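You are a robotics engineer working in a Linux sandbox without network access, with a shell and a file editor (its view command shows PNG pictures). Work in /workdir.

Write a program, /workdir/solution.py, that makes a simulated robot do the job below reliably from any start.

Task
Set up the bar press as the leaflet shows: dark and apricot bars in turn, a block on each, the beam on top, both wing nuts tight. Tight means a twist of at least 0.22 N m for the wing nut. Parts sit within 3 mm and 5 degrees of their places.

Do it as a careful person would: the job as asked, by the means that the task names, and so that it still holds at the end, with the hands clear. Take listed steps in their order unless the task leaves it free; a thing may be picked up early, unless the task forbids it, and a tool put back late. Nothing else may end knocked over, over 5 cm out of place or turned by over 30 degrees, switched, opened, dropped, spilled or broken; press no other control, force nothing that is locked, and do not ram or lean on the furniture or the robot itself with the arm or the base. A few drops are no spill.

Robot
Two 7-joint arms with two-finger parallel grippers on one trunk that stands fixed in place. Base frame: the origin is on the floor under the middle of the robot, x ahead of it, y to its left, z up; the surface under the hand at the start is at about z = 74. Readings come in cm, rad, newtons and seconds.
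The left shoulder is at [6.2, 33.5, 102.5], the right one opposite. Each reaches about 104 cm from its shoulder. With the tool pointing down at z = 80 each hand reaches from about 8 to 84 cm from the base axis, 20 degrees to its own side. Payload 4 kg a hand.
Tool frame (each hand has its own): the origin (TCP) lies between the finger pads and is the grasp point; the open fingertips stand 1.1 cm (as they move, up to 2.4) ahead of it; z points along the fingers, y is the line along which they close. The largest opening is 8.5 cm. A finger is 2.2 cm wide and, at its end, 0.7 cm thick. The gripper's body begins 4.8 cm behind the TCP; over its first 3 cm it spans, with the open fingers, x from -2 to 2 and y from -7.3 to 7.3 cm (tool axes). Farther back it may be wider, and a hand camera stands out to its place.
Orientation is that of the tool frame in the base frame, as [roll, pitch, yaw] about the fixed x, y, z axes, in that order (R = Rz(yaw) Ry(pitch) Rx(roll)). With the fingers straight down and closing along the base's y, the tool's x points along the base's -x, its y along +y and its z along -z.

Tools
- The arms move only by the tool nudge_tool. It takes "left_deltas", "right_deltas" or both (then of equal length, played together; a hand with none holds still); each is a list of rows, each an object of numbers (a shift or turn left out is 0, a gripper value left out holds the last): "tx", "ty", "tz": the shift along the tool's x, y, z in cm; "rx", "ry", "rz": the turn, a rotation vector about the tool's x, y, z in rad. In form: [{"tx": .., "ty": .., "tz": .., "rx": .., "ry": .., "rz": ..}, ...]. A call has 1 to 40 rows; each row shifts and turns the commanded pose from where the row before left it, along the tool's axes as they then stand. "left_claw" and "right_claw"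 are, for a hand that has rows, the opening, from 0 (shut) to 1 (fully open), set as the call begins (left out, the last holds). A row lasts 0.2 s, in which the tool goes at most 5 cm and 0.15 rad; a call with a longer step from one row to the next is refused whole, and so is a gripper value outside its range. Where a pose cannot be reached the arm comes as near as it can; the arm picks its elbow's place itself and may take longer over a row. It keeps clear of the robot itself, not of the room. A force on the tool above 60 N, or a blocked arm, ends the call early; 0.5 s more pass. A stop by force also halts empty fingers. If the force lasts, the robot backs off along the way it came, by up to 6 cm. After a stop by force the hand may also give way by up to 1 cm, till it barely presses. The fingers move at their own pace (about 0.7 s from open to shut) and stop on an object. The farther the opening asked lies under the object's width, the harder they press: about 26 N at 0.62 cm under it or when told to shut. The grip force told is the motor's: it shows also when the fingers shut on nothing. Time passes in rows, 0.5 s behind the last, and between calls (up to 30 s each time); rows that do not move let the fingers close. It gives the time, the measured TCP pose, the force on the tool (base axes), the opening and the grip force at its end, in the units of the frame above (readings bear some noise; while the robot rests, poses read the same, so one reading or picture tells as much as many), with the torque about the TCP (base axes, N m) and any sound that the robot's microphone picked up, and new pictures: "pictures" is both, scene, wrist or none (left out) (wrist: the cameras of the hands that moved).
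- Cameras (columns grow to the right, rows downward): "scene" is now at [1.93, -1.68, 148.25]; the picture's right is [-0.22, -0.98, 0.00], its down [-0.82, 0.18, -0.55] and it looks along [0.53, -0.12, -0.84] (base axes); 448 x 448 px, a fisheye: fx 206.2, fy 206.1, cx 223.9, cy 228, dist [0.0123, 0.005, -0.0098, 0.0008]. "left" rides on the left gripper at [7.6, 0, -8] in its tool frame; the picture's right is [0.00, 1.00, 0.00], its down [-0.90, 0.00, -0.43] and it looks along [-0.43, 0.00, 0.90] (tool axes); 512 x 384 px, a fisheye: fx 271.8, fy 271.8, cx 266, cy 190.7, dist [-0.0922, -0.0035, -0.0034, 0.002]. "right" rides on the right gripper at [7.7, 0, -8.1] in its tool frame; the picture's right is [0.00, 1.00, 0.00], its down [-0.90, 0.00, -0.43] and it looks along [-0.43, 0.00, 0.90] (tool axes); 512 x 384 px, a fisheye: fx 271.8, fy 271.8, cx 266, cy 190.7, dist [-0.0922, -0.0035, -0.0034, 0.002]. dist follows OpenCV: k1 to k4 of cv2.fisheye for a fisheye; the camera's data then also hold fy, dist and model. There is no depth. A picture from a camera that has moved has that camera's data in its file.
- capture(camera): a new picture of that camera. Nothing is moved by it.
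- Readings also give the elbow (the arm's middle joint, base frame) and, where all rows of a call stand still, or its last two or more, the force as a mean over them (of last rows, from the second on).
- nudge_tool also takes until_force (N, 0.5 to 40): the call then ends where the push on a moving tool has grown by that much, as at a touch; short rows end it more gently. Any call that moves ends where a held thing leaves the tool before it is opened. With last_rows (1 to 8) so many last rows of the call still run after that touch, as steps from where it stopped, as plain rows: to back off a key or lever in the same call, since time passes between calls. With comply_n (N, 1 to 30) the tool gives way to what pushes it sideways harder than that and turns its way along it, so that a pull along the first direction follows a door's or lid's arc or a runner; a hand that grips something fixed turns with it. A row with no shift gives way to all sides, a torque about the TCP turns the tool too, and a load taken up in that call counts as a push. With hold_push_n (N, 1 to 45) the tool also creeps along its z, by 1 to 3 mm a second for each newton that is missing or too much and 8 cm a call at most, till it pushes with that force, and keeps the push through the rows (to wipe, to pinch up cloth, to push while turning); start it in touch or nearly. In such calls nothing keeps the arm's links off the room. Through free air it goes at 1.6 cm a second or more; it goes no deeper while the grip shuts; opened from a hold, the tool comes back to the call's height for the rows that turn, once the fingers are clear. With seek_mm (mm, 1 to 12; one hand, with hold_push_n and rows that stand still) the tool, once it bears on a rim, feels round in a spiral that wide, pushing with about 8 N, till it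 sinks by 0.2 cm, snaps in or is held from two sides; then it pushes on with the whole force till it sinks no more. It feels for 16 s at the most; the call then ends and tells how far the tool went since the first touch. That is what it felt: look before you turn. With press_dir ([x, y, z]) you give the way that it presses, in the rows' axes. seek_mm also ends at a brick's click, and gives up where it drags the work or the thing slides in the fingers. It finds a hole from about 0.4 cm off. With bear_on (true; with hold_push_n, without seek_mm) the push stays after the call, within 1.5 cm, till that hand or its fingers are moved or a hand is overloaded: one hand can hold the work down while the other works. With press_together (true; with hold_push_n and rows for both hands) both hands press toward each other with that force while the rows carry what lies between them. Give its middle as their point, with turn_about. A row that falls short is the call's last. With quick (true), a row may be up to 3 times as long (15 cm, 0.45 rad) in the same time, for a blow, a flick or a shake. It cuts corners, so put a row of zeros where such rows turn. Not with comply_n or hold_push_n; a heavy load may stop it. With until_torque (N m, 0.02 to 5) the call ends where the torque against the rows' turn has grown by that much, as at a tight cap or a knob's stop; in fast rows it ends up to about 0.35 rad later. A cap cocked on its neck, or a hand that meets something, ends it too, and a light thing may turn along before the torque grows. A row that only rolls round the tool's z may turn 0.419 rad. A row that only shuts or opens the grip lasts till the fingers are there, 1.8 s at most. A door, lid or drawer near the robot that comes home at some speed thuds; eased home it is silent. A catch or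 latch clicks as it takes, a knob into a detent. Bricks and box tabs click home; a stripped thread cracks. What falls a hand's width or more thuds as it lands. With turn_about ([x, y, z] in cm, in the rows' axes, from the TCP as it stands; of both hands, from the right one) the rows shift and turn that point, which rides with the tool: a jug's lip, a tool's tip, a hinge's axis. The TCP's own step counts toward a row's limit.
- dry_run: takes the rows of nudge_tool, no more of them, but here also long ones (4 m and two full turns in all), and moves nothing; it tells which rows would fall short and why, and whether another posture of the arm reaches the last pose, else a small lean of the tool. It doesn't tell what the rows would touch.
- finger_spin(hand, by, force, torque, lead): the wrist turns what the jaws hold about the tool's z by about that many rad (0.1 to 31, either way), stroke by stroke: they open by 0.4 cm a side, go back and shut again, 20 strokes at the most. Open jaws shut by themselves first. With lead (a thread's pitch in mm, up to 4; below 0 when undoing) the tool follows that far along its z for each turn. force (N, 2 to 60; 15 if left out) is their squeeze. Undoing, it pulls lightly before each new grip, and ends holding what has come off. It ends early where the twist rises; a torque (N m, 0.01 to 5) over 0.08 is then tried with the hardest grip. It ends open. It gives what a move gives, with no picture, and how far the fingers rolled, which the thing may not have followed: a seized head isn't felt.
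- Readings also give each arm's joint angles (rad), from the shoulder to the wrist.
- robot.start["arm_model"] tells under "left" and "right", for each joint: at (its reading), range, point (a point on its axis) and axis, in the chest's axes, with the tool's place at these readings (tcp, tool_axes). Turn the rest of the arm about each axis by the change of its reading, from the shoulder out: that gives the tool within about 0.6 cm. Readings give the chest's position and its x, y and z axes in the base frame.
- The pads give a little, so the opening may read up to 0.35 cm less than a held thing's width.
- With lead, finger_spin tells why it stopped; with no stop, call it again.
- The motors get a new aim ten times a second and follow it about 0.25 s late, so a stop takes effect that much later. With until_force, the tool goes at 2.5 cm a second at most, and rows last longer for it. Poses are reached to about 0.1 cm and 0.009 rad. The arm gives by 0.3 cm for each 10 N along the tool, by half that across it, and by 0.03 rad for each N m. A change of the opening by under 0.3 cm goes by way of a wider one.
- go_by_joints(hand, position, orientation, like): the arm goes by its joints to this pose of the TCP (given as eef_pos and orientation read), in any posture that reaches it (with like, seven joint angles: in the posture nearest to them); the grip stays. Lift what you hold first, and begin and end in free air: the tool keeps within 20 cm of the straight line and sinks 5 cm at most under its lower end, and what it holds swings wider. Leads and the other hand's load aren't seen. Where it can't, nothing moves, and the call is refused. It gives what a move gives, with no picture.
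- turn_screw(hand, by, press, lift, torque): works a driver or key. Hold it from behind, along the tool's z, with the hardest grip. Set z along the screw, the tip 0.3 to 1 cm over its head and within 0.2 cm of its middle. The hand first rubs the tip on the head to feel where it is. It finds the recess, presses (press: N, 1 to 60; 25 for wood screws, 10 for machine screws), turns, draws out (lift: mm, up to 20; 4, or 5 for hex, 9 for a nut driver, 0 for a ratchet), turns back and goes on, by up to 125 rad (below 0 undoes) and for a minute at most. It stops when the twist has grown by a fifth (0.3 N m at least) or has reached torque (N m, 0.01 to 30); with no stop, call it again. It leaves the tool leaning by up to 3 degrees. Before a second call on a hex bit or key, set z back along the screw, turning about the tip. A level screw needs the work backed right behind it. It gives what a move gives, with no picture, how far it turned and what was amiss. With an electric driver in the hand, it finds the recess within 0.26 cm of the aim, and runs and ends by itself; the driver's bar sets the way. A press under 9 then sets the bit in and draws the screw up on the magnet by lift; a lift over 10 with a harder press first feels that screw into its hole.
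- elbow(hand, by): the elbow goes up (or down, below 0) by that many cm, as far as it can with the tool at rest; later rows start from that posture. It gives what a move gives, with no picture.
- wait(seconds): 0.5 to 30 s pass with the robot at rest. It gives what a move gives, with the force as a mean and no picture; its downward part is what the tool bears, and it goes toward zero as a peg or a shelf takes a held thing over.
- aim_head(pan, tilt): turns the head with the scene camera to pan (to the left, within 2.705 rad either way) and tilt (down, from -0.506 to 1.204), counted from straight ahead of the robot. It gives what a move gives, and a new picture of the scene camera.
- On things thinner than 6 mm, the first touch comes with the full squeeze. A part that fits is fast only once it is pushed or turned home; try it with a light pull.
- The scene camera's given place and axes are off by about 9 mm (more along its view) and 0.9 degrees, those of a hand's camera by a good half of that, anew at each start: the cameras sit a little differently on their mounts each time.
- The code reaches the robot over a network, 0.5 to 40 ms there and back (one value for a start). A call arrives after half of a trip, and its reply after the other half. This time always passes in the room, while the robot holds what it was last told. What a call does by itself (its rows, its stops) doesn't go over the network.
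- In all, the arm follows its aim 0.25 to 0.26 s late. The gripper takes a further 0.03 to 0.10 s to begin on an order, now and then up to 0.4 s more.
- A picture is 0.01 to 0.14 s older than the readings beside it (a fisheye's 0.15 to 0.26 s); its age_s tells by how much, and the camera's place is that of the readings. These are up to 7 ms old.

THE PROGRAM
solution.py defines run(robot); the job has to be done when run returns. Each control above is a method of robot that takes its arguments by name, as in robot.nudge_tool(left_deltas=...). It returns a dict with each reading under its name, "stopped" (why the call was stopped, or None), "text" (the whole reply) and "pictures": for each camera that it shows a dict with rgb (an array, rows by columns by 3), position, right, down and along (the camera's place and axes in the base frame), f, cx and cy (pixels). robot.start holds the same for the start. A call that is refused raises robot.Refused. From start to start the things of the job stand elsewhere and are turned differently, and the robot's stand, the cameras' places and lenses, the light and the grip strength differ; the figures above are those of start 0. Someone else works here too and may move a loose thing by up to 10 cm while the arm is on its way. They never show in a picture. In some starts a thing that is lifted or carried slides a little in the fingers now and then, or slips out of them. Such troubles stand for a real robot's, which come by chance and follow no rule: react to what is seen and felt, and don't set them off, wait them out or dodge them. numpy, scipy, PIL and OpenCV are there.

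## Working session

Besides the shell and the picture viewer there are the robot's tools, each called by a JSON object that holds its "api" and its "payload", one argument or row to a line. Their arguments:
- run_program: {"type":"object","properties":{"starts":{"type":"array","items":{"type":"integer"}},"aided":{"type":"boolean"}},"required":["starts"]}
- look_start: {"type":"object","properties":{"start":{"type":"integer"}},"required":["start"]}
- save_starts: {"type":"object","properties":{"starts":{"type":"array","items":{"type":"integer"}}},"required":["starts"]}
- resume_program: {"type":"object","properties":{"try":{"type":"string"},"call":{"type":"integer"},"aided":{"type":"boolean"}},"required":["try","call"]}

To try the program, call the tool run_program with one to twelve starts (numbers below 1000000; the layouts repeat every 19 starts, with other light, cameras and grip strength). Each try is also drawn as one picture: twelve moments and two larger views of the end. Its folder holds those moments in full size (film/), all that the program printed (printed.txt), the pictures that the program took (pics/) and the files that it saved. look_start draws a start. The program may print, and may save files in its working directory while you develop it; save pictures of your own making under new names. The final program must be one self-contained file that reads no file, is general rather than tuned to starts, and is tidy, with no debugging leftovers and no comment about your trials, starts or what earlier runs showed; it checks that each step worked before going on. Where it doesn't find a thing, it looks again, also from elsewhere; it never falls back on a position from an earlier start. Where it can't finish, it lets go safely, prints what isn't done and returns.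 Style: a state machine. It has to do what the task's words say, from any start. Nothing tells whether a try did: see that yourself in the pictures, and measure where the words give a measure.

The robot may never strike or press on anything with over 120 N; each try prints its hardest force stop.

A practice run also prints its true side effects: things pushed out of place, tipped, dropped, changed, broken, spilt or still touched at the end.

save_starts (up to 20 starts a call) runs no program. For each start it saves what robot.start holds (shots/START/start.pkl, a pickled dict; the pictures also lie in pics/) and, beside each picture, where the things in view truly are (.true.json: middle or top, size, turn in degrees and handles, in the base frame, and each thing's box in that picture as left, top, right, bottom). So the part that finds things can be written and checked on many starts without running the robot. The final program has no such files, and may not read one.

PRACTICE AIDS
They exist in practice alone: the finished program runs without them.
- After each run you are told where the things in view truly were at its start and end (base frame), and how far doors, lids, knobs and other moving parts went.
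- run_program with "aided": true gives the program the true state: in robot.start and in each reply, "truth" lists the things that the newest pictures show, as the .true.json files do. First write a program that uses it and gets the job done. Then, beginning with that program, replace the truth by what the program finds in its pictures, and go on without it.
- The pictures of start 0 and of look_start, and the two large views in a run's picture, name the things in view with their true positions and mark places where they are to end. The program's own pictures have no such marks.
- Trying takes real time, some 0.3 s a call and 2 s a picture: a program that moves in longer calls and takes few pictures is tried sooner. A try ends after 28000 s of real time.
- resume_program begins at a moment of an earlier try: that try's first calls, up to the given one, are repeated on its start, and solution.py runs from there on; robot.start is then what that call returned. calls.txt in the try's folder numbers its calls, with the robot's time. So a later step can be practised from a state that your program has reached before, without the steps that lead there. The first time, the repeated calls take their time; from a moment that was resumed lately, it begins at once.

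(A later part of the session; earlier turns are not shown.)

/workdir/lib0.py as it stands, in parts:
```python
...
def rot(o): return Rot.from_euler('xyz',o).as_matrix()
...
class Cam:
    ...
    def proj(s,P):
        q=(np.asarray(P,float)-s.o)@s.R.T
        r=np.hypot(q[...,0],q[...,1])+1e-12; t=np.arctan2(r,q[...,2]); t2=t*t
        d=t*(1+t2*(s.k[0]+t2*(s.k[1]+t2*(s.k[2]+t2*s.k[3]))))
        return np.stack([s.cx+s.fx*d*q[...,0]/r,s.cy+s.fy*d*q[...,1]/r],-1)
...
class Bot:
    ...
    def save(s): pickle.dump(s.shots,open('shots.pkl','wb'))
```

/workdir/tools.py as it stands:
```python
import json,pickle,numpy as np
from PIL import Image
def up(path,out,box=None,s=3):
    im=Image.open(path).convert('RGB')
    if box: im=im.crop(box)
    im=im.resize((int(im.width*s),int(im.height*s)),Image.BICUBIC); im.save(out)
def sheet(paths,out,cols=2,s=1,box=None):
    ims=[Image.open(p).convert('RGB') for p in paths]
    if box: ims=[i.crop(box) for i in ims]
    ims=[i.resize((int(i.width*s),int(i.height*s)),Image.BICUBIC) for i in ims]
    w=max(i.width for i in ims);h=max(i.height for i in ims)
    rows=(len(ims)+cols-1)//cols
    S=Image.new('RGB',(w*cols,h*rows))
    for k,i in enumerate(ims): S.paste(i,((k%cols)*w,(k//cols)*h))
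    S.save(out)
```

{"api": "run_program", "payload": {
  "starts": [2]
}}

```text
start 2: the program ran to its end; ended at 55 s after 46 calls; force stops 0; side effects: none; picture: runs/005_start2/film.png
truly, at the start (base frame, cm): press base middle [56.8, 11.0, 80.7], turned -90.0 degrees; side wall middle [61.4, 36.0, 78.1], turned -90.0 degrees; side wall middle [66.2, 36.0, 78.1], turned -90.0 degrees; cross plate middle [41.0, 33.5, 77.6], turned -90.0 degrees; cross plate middle [44.4, 33.5, 77.6], turned -90.0 degrees; cross plate middle [47.8, 33.5, 77.6], turned -90.0 degrees; cross plate middle [51.2, 33.5, 77.6], turned -90.0 degrees; cross plate middle [54.6, 33.5, 77.6], turned -90.0 degrees; dark bar middle [75.1, -16.5, 75.0], turned -82.0 degrees; press block middle [50.8, -7.5, 77.2], turned -90.0 degrees; apricot bar middle [63.3, -19.3, 76.8], turned -90.0 degrees; press block middle [40.7, -4.3, 77.2], turned 70.0 degrees; dark bar middle [73.0, 8.2, 75.0], turned 10.0 degrees; press block middle [35.4, -16.5, 77.2], turned 171.0 degrees; apricot bar middle [51.5, -33.2, 75.9], turned -161.0 degrees; press block middle [40.3, -27.4, 77.2], turned -54.0 degrees
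truly, at the end (base frame, cm): press base middle [56.8, 11.0, 80.7], turned -90.0 degrees; side wall middle [61.4, 36.0, 78.1], turned -90.0 degrees; side wall middle [66.2, 36.0, 78.1], turned -90.0 degrees; cross plate middle [41.0, 33.5, 77.6], turned -90.0 degrees; cross plate middle [44.4, 33.5, 77.6], turned -90.0 degrees; cross plate middle [47.8, 33.5, 77.6], turned -90.0 degrees; cross plate middle [51.2, 33.5, 77.6], turned -90.0 degrees; cross plate middle [54.6, 33.5, 77.6], turned -90.0 degrees; dark bar middle [75.1, -16.5, 75.0], turned -82.0 degrees; press block middle [50.8, -7.5, 77.2], turned -90.0 degrees; apricot bar middle [63.3, -19.3, 76.8], turned -90.0 degrees; press block middle [40.7, -4.3, 77.2], turned 70.0 degrees; dark bar middle [73.0, 8.2, 75.0], turned 10.0 degrees; press block middle [35.4, -16.5, 77.2], turned 171.0 degrees; apricot bar middle [51.5, -33.2, 75.9], turned -161.0 degrees; press block middle [40.3, -27.4, 77.2], turned -54.0 degrees
 [0.698, -6.283])] [0.213, 0.789, -0.093, 1.197, 0.019, 1.321, 2.855]
left move [56.8   8.89 91.77] err [-0.04  3.11 -1.02] [-0.0514 -0.0518  0.5595]
[("left joints allow a turn about the tool's z of", [0.0, -6.283])] [0.07, 1.311, -1.63, 0.995, 1.395, 2.049, 3.06]
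left move [54.03 13.77 91.37] err [-0.02 -0.05 -0.07] [ 0.0006 -0.0002 -0.0031]
[("left joints allow a turn about the tool's z of", [0.349, -6.283])] [-0.29, 1.222, -1.691, 1.522, 1.265, 1.623, 2.66]
left move [ 45  40 105] err [-0.04 -0.04  0.03] [ 0.0016  0.002  -0.0036]
right move [ 45 -20 105] err [0.02 0.05 0.  ] [-0.0036 -0.002  -0.0016]
right move [50.38 -7.5  83.47] err [-0.34  0.14 -0.22] [0.0055 0.0055 0.0005]
[("right joints allow a turn about the tool's z of", [6.283, -1.396])] [0.424, 0.648, -0.234, 1.744, 0.386, 0.656, 2.244]
right move [50.8  -7.92 83.47] err [ 0.14 -0.13  0.09] [-0.0027 -0.0013 -0.1835]
[("right joints allow a turn about the tool's z of", [6.109, 0.0])] [-0.171, 1.628, -1.988, 1.662, 1.611, 1.819, 3.061]
right move [42.3  12.   88.78] err [-0.26 -0.06 -0.  ] [-0.0004 -0.0041  0.0037]
[("right joints allow a turn about the tool's z of", [5.236, -1.222])] [0.41, 1.353, -1.597, 0.862, 1.079, 1.819, 1.787]
right move [ 51.97 -17.    80.81] err [ 0.1   0.02 -0.38] [ 0.0006 -0.0001  0.0014]
[("right joints allow a turn about the tool's z of", [6.283, -1.047])] [-0.232, 1.428, -1.517, 1.251, 1.119, 1.747, 2.103]
right move [ 48.67 -17.    81.65] err [-0.03  0.02  0.25] [-0.0015  0.0048 -0.002 ]
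[("right joints allow a turn about the tool's z of", [4.538, -1.571])] [-0.356, 1.232, -1.522, 2.014, 1.541, 1.407, 1.471]
right move [ 49.   -17.33  81.65] err [0.04 0.09 0.02] [ 0.0005  0.0025 -0.2435]
[("right joints allow a turn about the tool's z of", [6.283, 0.0])] [-0.492, 1.628, -1.904, 1.899, 1.536, 1.644, 3.067]
right move [ 55.13 -25.    87.86] err [ 0.05 -0.01 -0.06] [-0.0016  0.     -0.0056]
[("right joints allow a turn about the tool's z of", [6.283, -1.047])] [-0.48, 1.311, -1.703, 1.548, 1.312, 1.707, 2.032]
dict_keys(['stopped', 'text', 'clock', 'left_eef_pos', 'left_orientation', 'left_wrist_force', 'left_ft_torque', 'left_grip_width', 'left_gripper_force', 'left_joint angles', 'left_elbow', 'right_eef_pos', 'right_orientation', 'right_wrist_force', 'right_ft_torque', 'right_grip_width', 'right_gripper_force', 'right_joint angles', 'right_elbow', "right joints allow a turn about the tool's z of", 'chest position', 'chest axes', 'head pan, tilt', 'taken']) taken
```

```bash
cd /workdir; cut -c1-140 runs/005_start2/printed.txt | head -30; python3 -c "
from tools import *
S=pickle.load(open('runs/005_start2/shots.pkl','rb'))
for i,(c,p,r) in enumerate(S): Image.fromarray(p['rgb']).save('v/s%d.png'%i)
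sheet(['v/s%d.png'%i for i in range(0,6)],'v/a.png',2,1.7,(0,0,512,310))
sheet(['v/s%d.png'%i for i in range(6,12)],'v/b.png',2,1.7,(0,0,512,310))
sheet(['v/s%d.png'%i for i in range(14,20)],'v/c.png',2,1.7,(0,0,512,310))
"
```

```text
right move [ 45 -30 108] err [ 0.07 -0.01  0.12] [ 0.0032 -0.002   0.    ]
left move [59.77 36.   85.17] err [ 0.01  0.11 -0.08] [-0.0015 -0.0002  0.0002]
[("left joints allow a turn about the tool's z of", [6.283, -0.873])] [0.374, 0.674, 0.686, 1.778, -0.759, 0.674, -2.426]
left move [64.82 36.   82.51] err [-0.01 -0.09  0.03] [ 0.0014 -0.0001 -0.0043]
[("left joints allow a turn about the tool's z of", [6.109, 0.0])] [0.051, 1.337, 0.66, 0.333, -0.564, 1.977, -2.971]
left move [64.82 30.   84.22] err [0.02 0.05 0.17] [0.0045 0.0005 0.0008]
[("left joints allow a turn about the tool's z of", [6.283, -0.349])] [0.335, 1.054, 0.763, 0.972, -0.611, 1.492, -2.857]
left move [63.8  26.37 85.17] err [ 0.7   2.39 -0.63] [-0.227   0.2316 -1.0281]
[("left joints allow a turn about the tool's z of", [6.109, 0.0])] [0.599, 1.436, 1.812, 1.157, -1.454, 1.876, -3.061]
left move [47.8  28.37 85.17] err [16.33  0.3  -0.59] [-0.2271  0.2275 -1.0195]
[("left joints allow a turn about the tool's z of", [6.109, 0.0])] [0.604, 1.463, 1.861, 1.176, -1.491, 1.909, -3.058]
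left move [42.37 33.5  85.17] err [-0.11 -0.26 -0.14] [ 0.0004 -0.0032 -0.0005]
[("left joints allow a turn about the tool's z of", [6.283, -1.222])] [0.969, 0.775, 1.515, 2.356, -1.279, 0.93, -1.78]
left move [63.95 36.   86.25] err [ 0.23  0.16 -0.16] [0.0046 0.003  0.002 ]
[("left joints allow a turn about the tool's z of", [3.491, -3.84])] [0.33, 0.909, 0.799, 1.262, -0.637, 1.229, 0.476]
left move [ 56  25 100] err [-0.05  0.01  0.23] [ 0.002  -0.0066 -0.0072]
left move [56.8  13.11 91.77] err [ 0.01 -0.12 -0.09] [-0.003   0.0062  0.0115]
[("left joints allow a turn about the tool's z of", [2.618, -5.236])] [0.386, 0.635, 0.344, 1.487, -0.628, 1.1, 1.758]
left move [58.91 11.   91.77] err [-0.06  0.11  0.06] [-0.0034 -0.004  -0.0094]
[("left joints allow a turn about the tool's z of", [0.349, -6.109])] [0.351, 1.016, 0.07, 0.672, -0.166, 1.785, 2.838]
left move [50.99 11.   88.5 ] err [-0.03  0.12 -0.11] [0.0015 0.0001 0.0061]
[("left joints allow a turn about the tool's z of", [1.396, -6.283])] [0.693, 0.466, 0.176, 1.909, 0.223, 0.483, 2.407]
left move [55.49 21.   88.5 ] err [ 0.11 -0.02  0.11] [-0.0015  0.0033  0.0029]
[("left joints allow a turn about the tool's z of", [1.222, -6.283])] [0.4, 0.442, 0.113, 1.991, 0.262, 0.307, 2.599]
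left move [57.28 18.   89.04] err [-0.   -0.05  0.08] [ 0.0006 -0.0035 -0.0017]
[("left joints allow a turn about the tool's z of", [0.698, -6.283])] [0.213, 0.789, -0.093, 1.197, 0.019, 1.321, 2.855]
left move [56.8   8.89 91.77] err [-0.04  3.11 -1.02] [-0.0514 -0.0518  0.5595]
[("left joints allow a turn about the tool's z of", [0.0, -6.283])] [0.07, 1.311, -1.63, 0.995, 1.395, 2.049, 3.06]
left move [54.03 13.77 91.37] err [-0.02 -0.05 -0.07] [ 0.0006 -0.0002 -0.0031]
[("left joints allow a turn about the tool's z of", [0.349, -6.283])] [-0.29, 1.222, -1.691, 1.522, 1.265, 1.623, 2.66]
```

View /workdir/v/a.png

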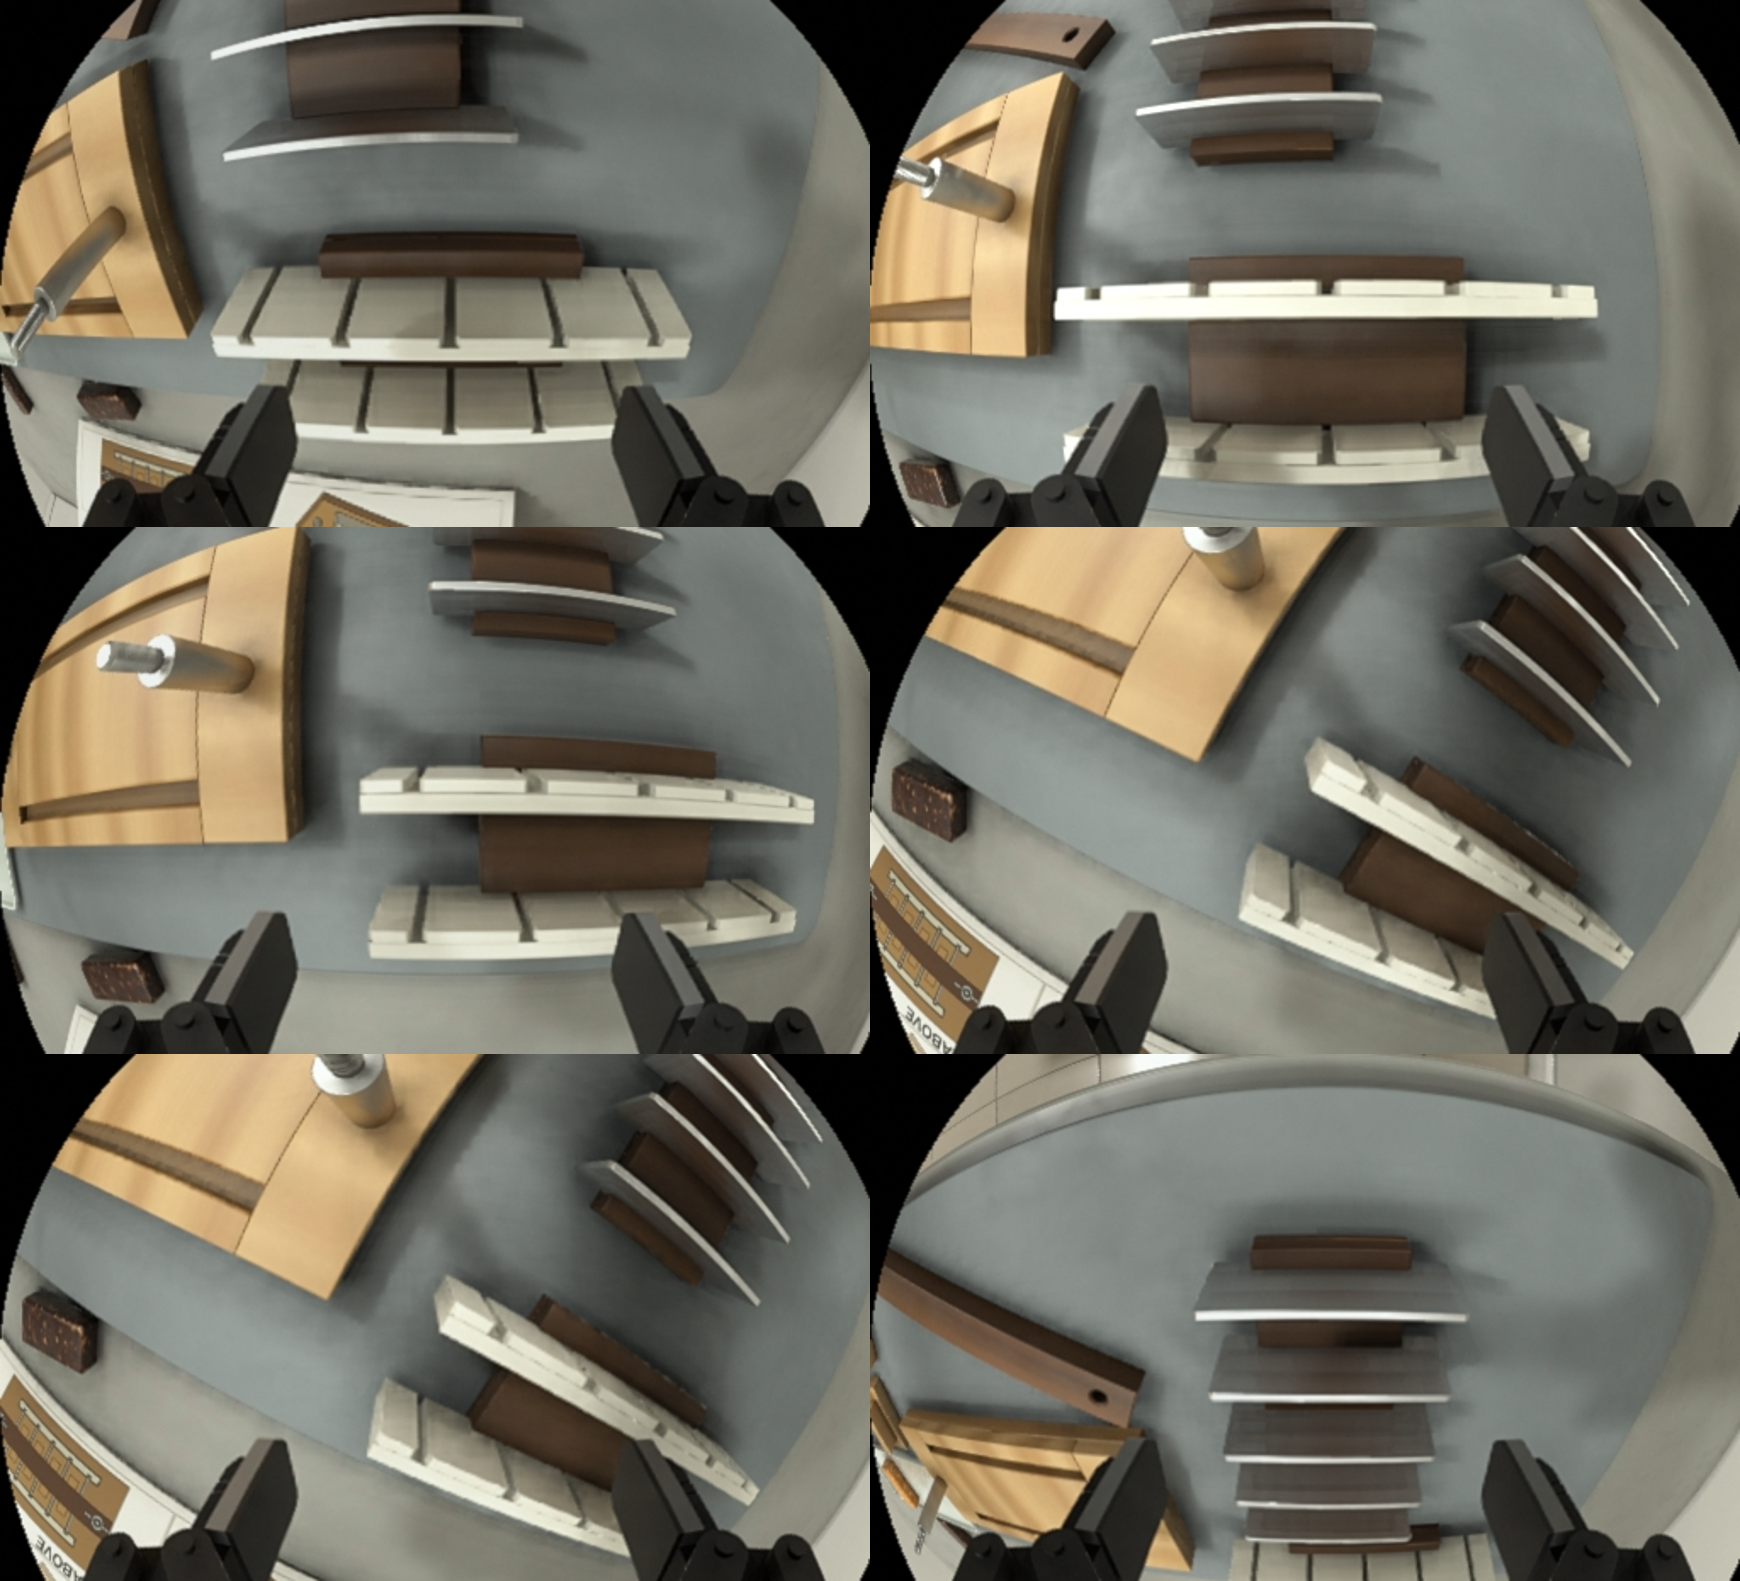

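View /workdir/v/b.png

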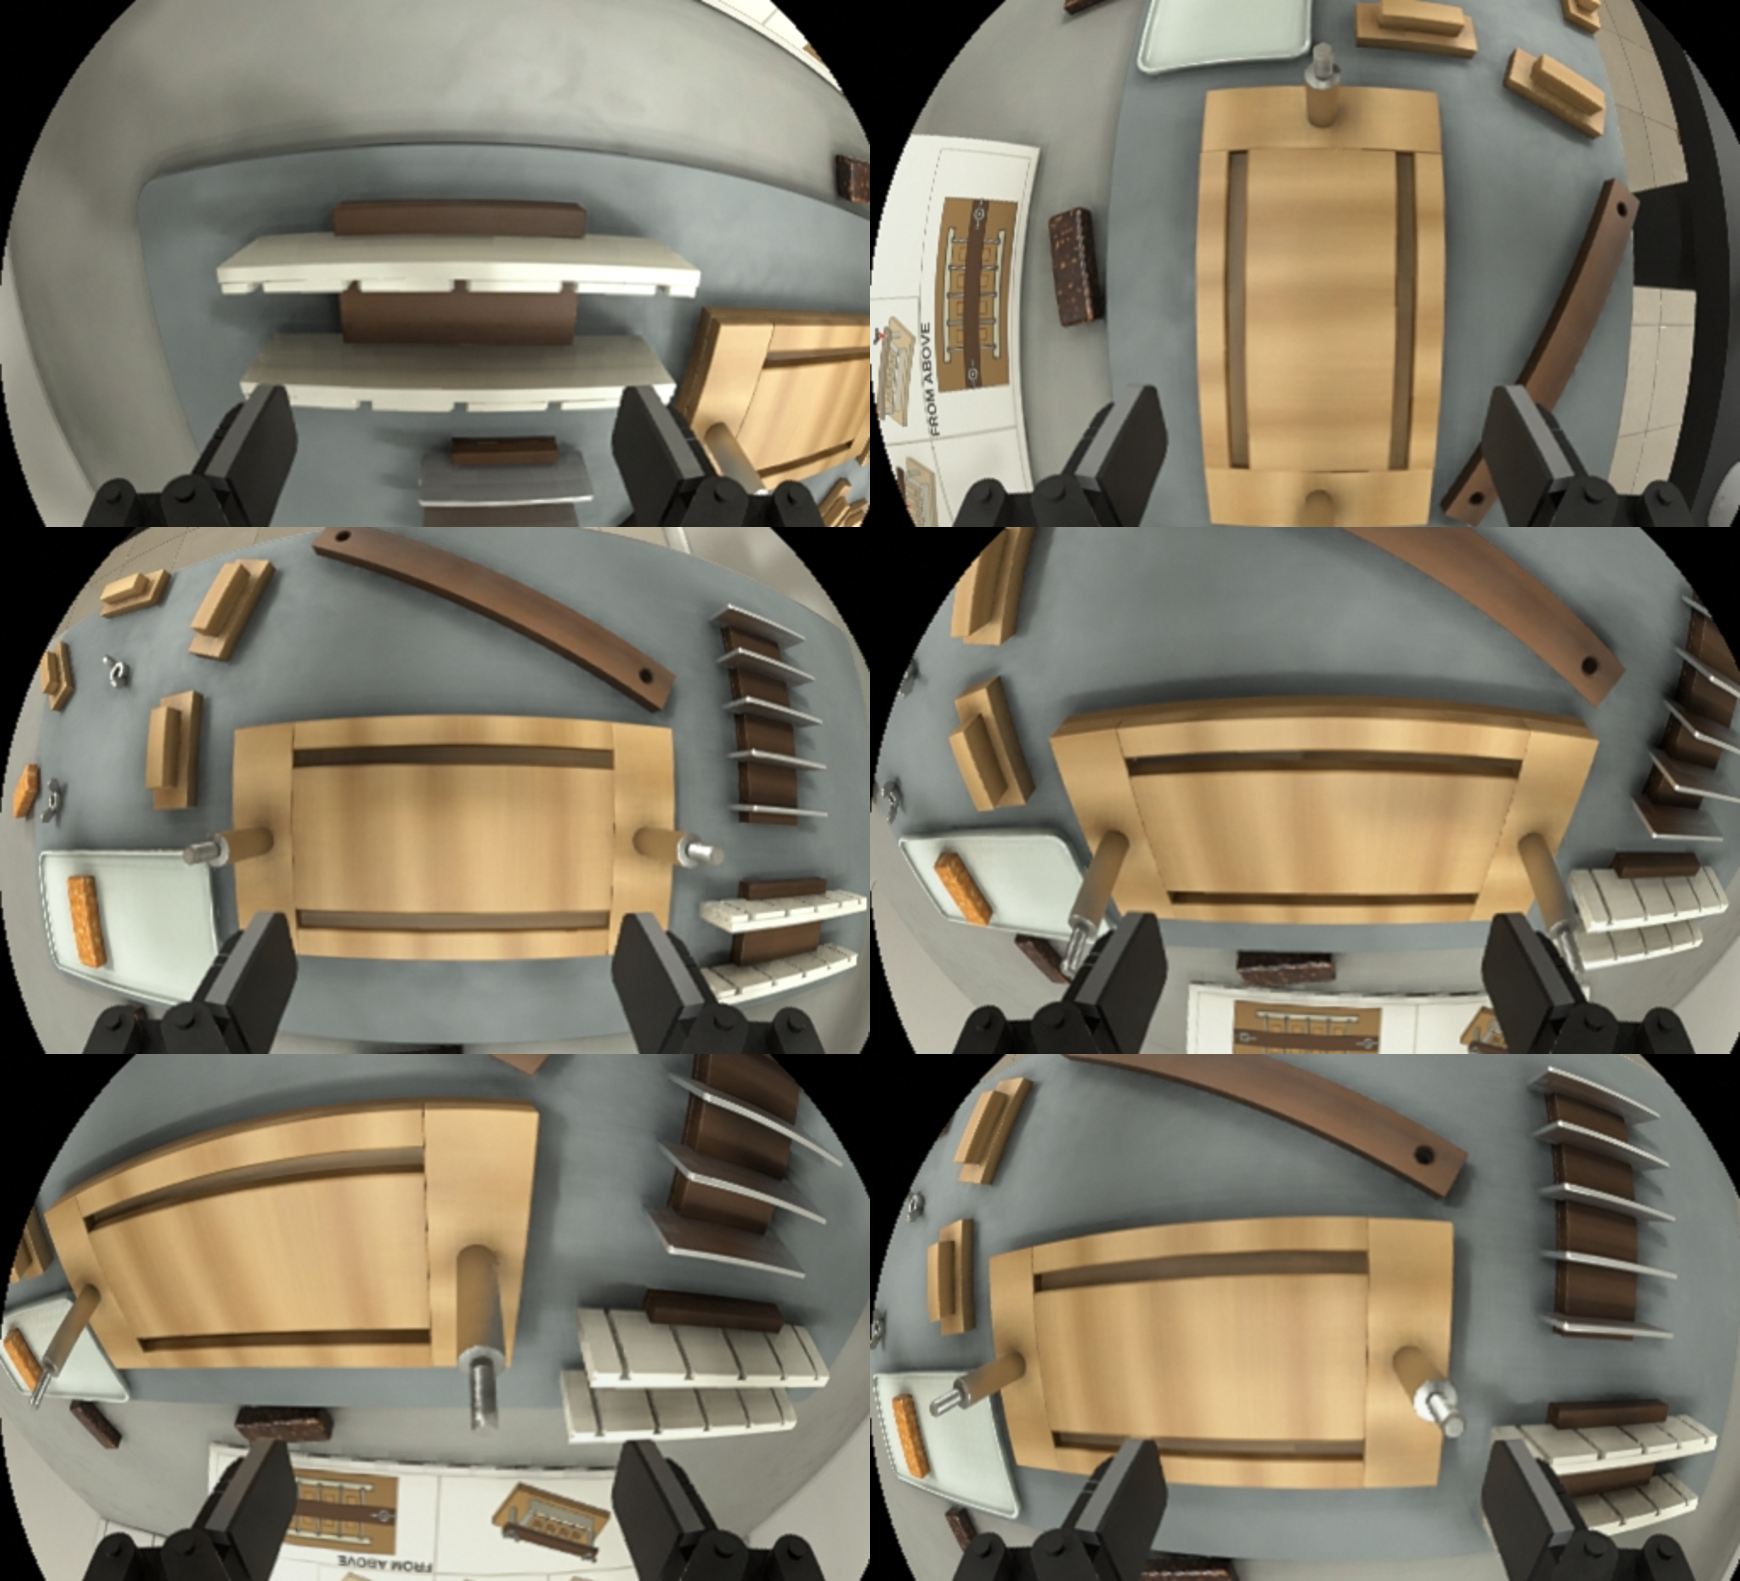

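View /workdir/v/c.png

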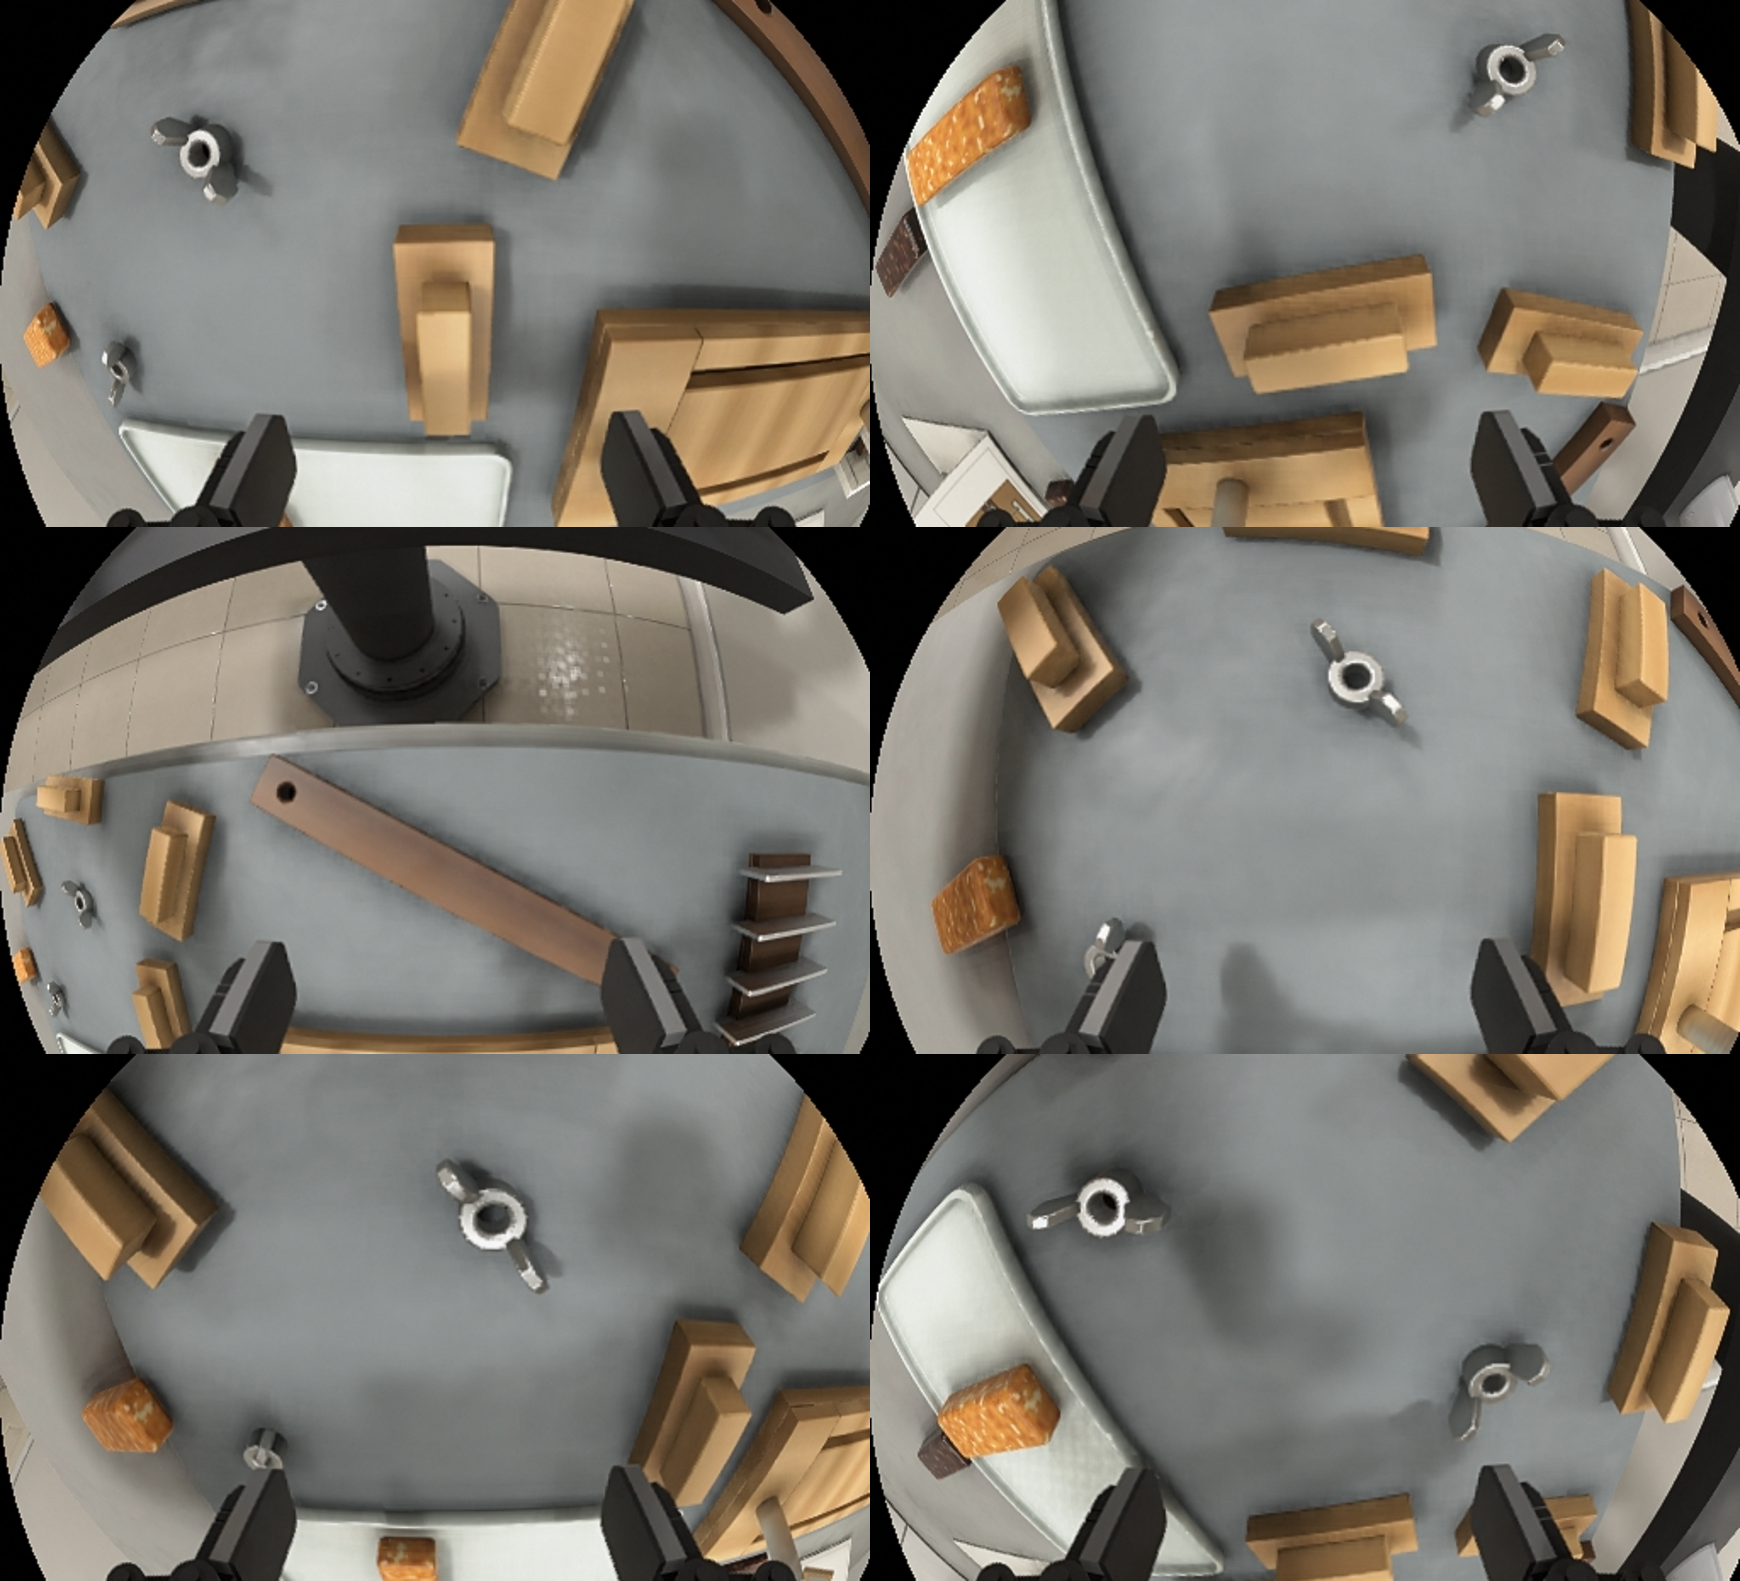

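```bash
cd /workdir
cat > meas.py <<'E'
from lib0 import *
from scipy.optimize import least_squares
import copy
def corrected(c,d):
    c=copy.copy(c); R=c.R
    c.o=c.o+d[:3]@R; c.R=Rot.from_rotvec(d[3:6]).as_matrix().T@R
    if len(d)>6: c.fx*=1+d[6];c.fy*=1+d[6];c.cx+=d[7];c.cy+=d[8]; c.k=c.k+np.array([d[9],0,0,0])
    return c
def measure(c,P,T,r,img=None):
    img=c.rgb.astype(np.float32) if img is None else img
    uv=c.proj(P); t=c.proj(P+0.01*T)-uv; t/=np.linalg.norm(t,axis=1,keepdims=True)+1e-12
    n=np.stack([-t[:,1],t[:,0]],1); s=np.arange(-r-1,r+1.01,0.5)
    prof=0
    for a in(-1,0,1):
        m=(uv[:,None]+s[None,:,None]*n[:,None]+a*t[:,None]).astype(np.float32)
        prof=prof+cv2.remap(img,m[...,0],m[...,1],cv2.INTER_CUBIC)/3
    g=np.linalg.norm(prof[:,2:]-prof[:,:-2],axis=2); s=s[1:-1]
    pk=(g[:,1:-1]>=g[:,:-2])&(g[:,1:-1]>g[:,2:])
    sc=g[:,1:-1]*pk*np.exp(-0.5*(s[1:-1]/r)**2*2)
    k=sc.argmax(1)+1;i=np.arange(len(P))
    a,b,cc=g[i,k-1],g[i,k],g[i,k+1]
    off=s[k]+0.25*(a-cc)/np.minimum(a-2*b+cc,-1e-6)
    ok=(sc.max(1)>8)&(uv[:,0]>6)&(uv[:,0]<505)&(uv[:,1]>6)&(uv[:,1]<225)&(np.hypot(uv[:,0]-c.cx,uv[:,1]-c.cy)<250)
    return uv+off[:,None]*n,n,ok
def seg(a,b,n=20,m=0.04):
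    a=np.array(a,float);b=np.array(b,float);u=np.linspace(m,1-m,n)[:,None]
    return a+u*(b-a),np.tile((b-a)/np.linalg.norm(b-a),(n,1))
def fit(cams,model,x0,ranges=(8,6,4,3,2,2),verbose=True,prior=None):
    """cams(x)->list of Cam; model(x,cam0)->P,T"""
    x=np.array(x0,float)
    for r in ranges:
        C=cams(x);obs=[]
        for c in C:
            P,T=model(x,c); obs.append(measure(c,P,T,r))
        def res(y):
            out=[]
            for c,c0,(q,n,ok) in zip(cams(y),C,obs):
                out.append((((c.proj(model(y,c0)[0])-q)*n).sum(1))[ok])
            if prior is not None: out.append((y-x0)/prior)
            return np.concatenate(out)
        s=least_squares(res,x,loss='cauchy',f_scale=r/6,x_scale='jac',max_nfev=12); x=s.x
    if verbose: print('n',len(s.fun),'med',np.median(abs(s.fun)).round(3))
    return x,obs
def draw(c,P,s=3,box=None,col=(0,255,0),im=None):
    if im is None: im=cv2.resize(c.rgb,None,fx=s,fy=s,interpolation=cv2.INTER_CUBIC)
    for u in c.proj(P):
        if np.all(np.abs(u)<2000): cv2.circle(im,tuple(np.round((u*s+(s-1)/2)*4).astype(int)),3,col,-1,cv2.LINE_AA,2)
    return im
E
cat > m1.py <<'E'
from meas import *
np.set_printoptions(precision=3,suppress=True,linewidth=150)
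S=pickle.load(open('runs/005_start2/shots.pkl','rb'))
C=[Cam(p) for c,p,r in S]
idx=[7,8,9,10,11,12,13,1,2,3]
def model(x,c):
    cx,cy,z,yaw,L,W,gl,gi,go=x[:9]
    E=[]
    for s in(-1,1):
        E+=[seg((-L,s*W,0),(L,s*W,0),40),seg((s*L,-W,0),(s*L,W,0),20)]
        E+=[seg((-gl,s*gi,0),(gl,s*gi,0),30),seg((-gl,s*go,0),(gl,s*go,0),30)]
        for t in(-1,1): E+=[seg((t*gl,s*gi,0),(t*gl,s*go,0),4,.25)]
    P=np.concatenate([e[0] for e in E]);T=np.concatenate([e[1] for e in E])
    R=Rot.from_euler('z',yaw).as_matrix()
    return P@R.T+[cx,cy,z],T@R.T
x0=[56.8,11,77.4,-np.pi/2,12.8,6.6,8.9,3.9,5.1]+[0]*6
x,_=fit(lambda x:[corrected(C[i],x[9:]) for i in idx],model,x0,(12,10,8,6,4,3,2,2),prior=np.array([1,1,1,1,.02,.02,1,1,1,1,1,1,1,1,1]))
print(x)
x1,_=fit(lambda x:[corrected(C[i],x[9:]) for i in idx],model,x,(2,2,1.5));print(x1)
x2,_=fit(lambda x:[corrected(C[i],x[9:]) for i in idx],model,list(x1)+[0]*4,(2,2,1.5));print(x2)
pickle.dump((x1,x2),open('v/cal.pkl','wb'))
from PIL import Image
ims=[draw(corrected(C[i],x2[9:]),model(x2,None)[0],2)[:600] for i in (8,10)]
Image.fromarray(np.hstack(ims)).save('v/a.png')
E
python3 m1.py
```

```text
n 1510 med 0.366
[56.933 11.151 77.749 -1.567 12.786  6.625  8.859  3.955  5.092  0.059  1.068  0.319  0.01  -0.002 -0.003]
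n 1427 med 0.346
[56.936 11.147 77.749 -1.568 12.786  6.627  8.852  3.958  5.094  0.049  1.083  0.307  0.01  -0.001 -0.002]
n 1460 med 0.355
[56.935 11.181 77.773 -1.568 12.767  6.616  8.865  3.945  5.081 -0.035  1.077  0.543  0.004 -0.01  -0.005 -0.008 -3.293  1.44  -0.002]
```

View /workdir/v/a.png

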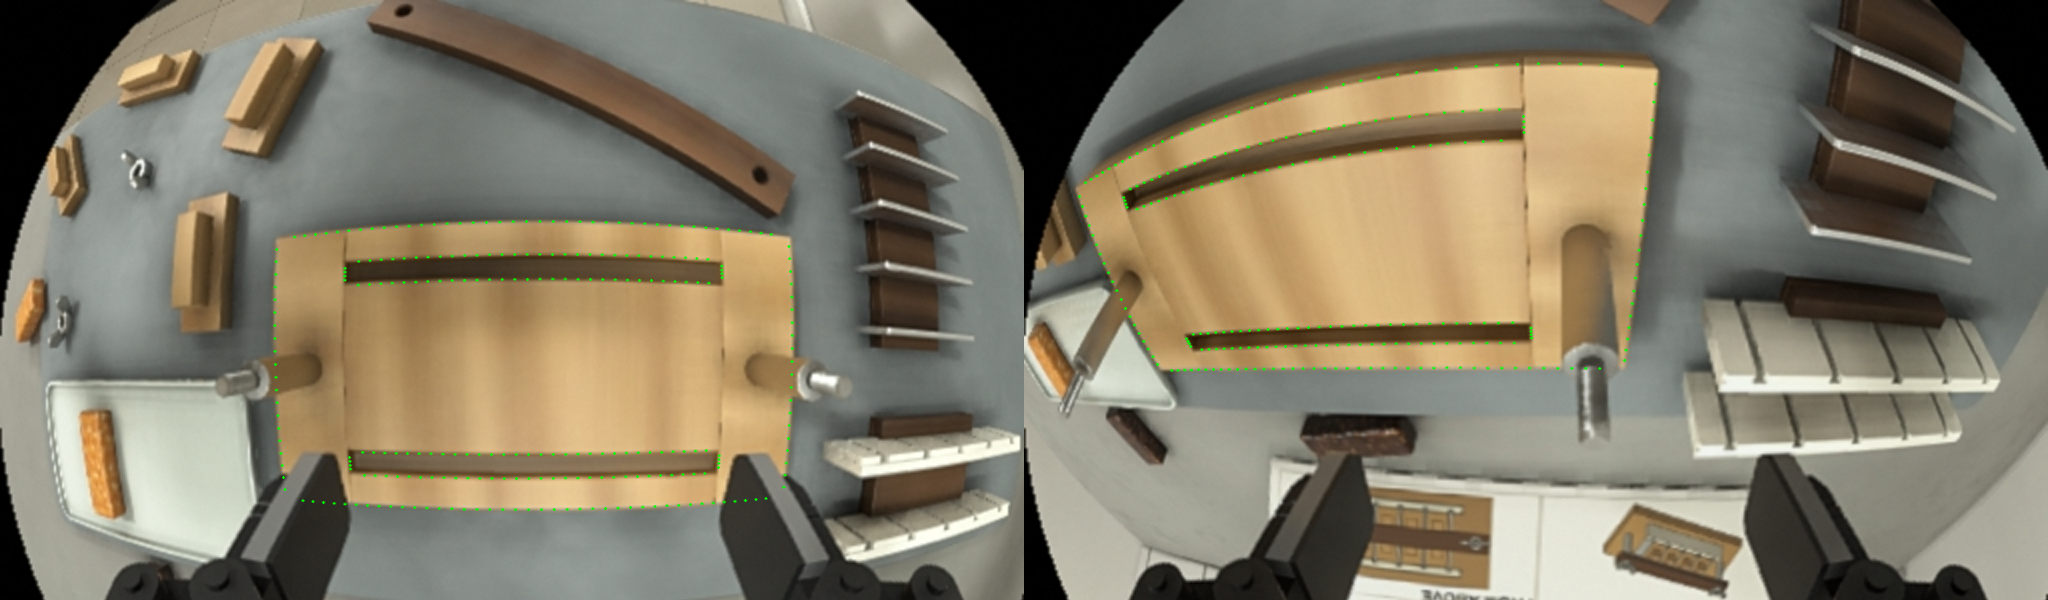

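```bash
cd /workdir; cat > m2.py <<'E'
exec(open('m1.py').read().split("x0=[")[0])
x1,x2=pickle.load(open('v/cal.pkl','rb'))
for i in idx:
    def mod(y,c):
        P,T=model([0,0,0,0,*x1[4:9]],c); R=Rot.from_rotvec(y[3:6]).as_matrix()@Rot.from_euler('z',x1[3]).as_matrix()
        return P@R.T+y[:3],T@R.T
    y,_=fit(lambda y:[corrected(C[i],x1[9:])],mod,[*x1[:3],0,0,0],(2,2,1.5))
    print(i,y[:3],np.round(y[3:]*1000,1),S[i][1]['age_s'],S[i][2]['left_joint angles'])
# camera in tool frame
for c,p,r in S[:14:2]:
    R=rot(r[c+'_orientation']); print(R.T@(np.array(p['position'])-r[c+'_eef_pos']), np.array(p['along'])@R,np.array(p['right'])@R)
E
python3 m2.py
```

```text
n 157 med 0.192
7 [56.906 10.988 77.798] [-15.9 -28.6   3.1] 0.19 [0.386, 0.635, 0.344, 1.487, -0.628, 1.1, 1.758]
n 134 med 0.212
8 [56.993 11.119 77.824] [  3.1  20.  -10. ] 0.214 [0.351, 1.016, 0.07, 0.672, -0.166, 1.785, 2.838]
n 205 med 0.212
9 [57.039 11.275 77.921] [4.5 3.3 1.7] 0.219 [0.693, 0.466, 0.176, 1.909, 0.223, 0.483, 2.407]
n 245 med 0.24
10 [56.886 11.223 77.847] [-1.6  8.2 -1.3] 0.211 [0.4, 0.442, 0.113, 1.991, 0.262, 0.307, 2.599]
n 153 med 0.18
11 [56.91  11.277 77.571] [-15.1  15.9   1.6] 0.196 [0.213, 0.789, -0.093, 1.197, 0.019, 1.321, 2.855]
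n 148 med 0.132
12 [56.935 11.099 77.691] [11.1 -6.6 -3. ] 0.207 [0.07, 1.311, -1.63, 0.995, 1.395, 2.049, 3.06]
n 189 med 0.175
13 [56.911 11.137 77.798] [-1.1 11.2  0.1] 0.199 [-0.29, 1.222, -1.691, 1.522, 1.265, 1.623, 2.66]
n 115 med 0.086
1 [56.921 11.067 77.653] [ 0.2 16.  -1. ] 0.211 [0.051, 1.337, 0.66, 0.333, -0.564, 1.977, -2.971]
n 158 med 0.137
2 [57.072 11.075 77.717] [-5.6  9.8  0.2] 0.193 [0.335, 1.054, 0.763, 0.972, -0.611, 1.492, -2.857]
n 72 med 0.108
3 [56.966 11.126 77.19 ] [ 15.8 -94.3   7. ] 0.198 [0.599, 1.436, 1.812, 1.157, -1.454, 1.876, -3.061]
[ 7.746  0.053 -8.062] [-0.431  0.     0.902] [0.001 1.    0.   ]
[ 7.726  0.027 -8.088] [-0.43   0.001  0.903] [ 0.     1.    -0.001]
[ 7.72   0.008 -8.061] [-0.431  0.002  0.903] [ 0.001  1.    -0.001]
[ 7.866 -0.041 -8.094] [-0.43  -0.002  0.903] [0.001 1.    0.002]
[ 7.728  0.033 -8.136] [-0.43  -0.     0.903] [0.002 1.    0.001]
[ 7.764  0.075 -8.062] [-0.431  0.002  0.902] [ 0.001  1.    -0.002]
[ 7.799  0.084 -8.091] [-0.43   0.     0.903] [ 0.  1. -0.]
```

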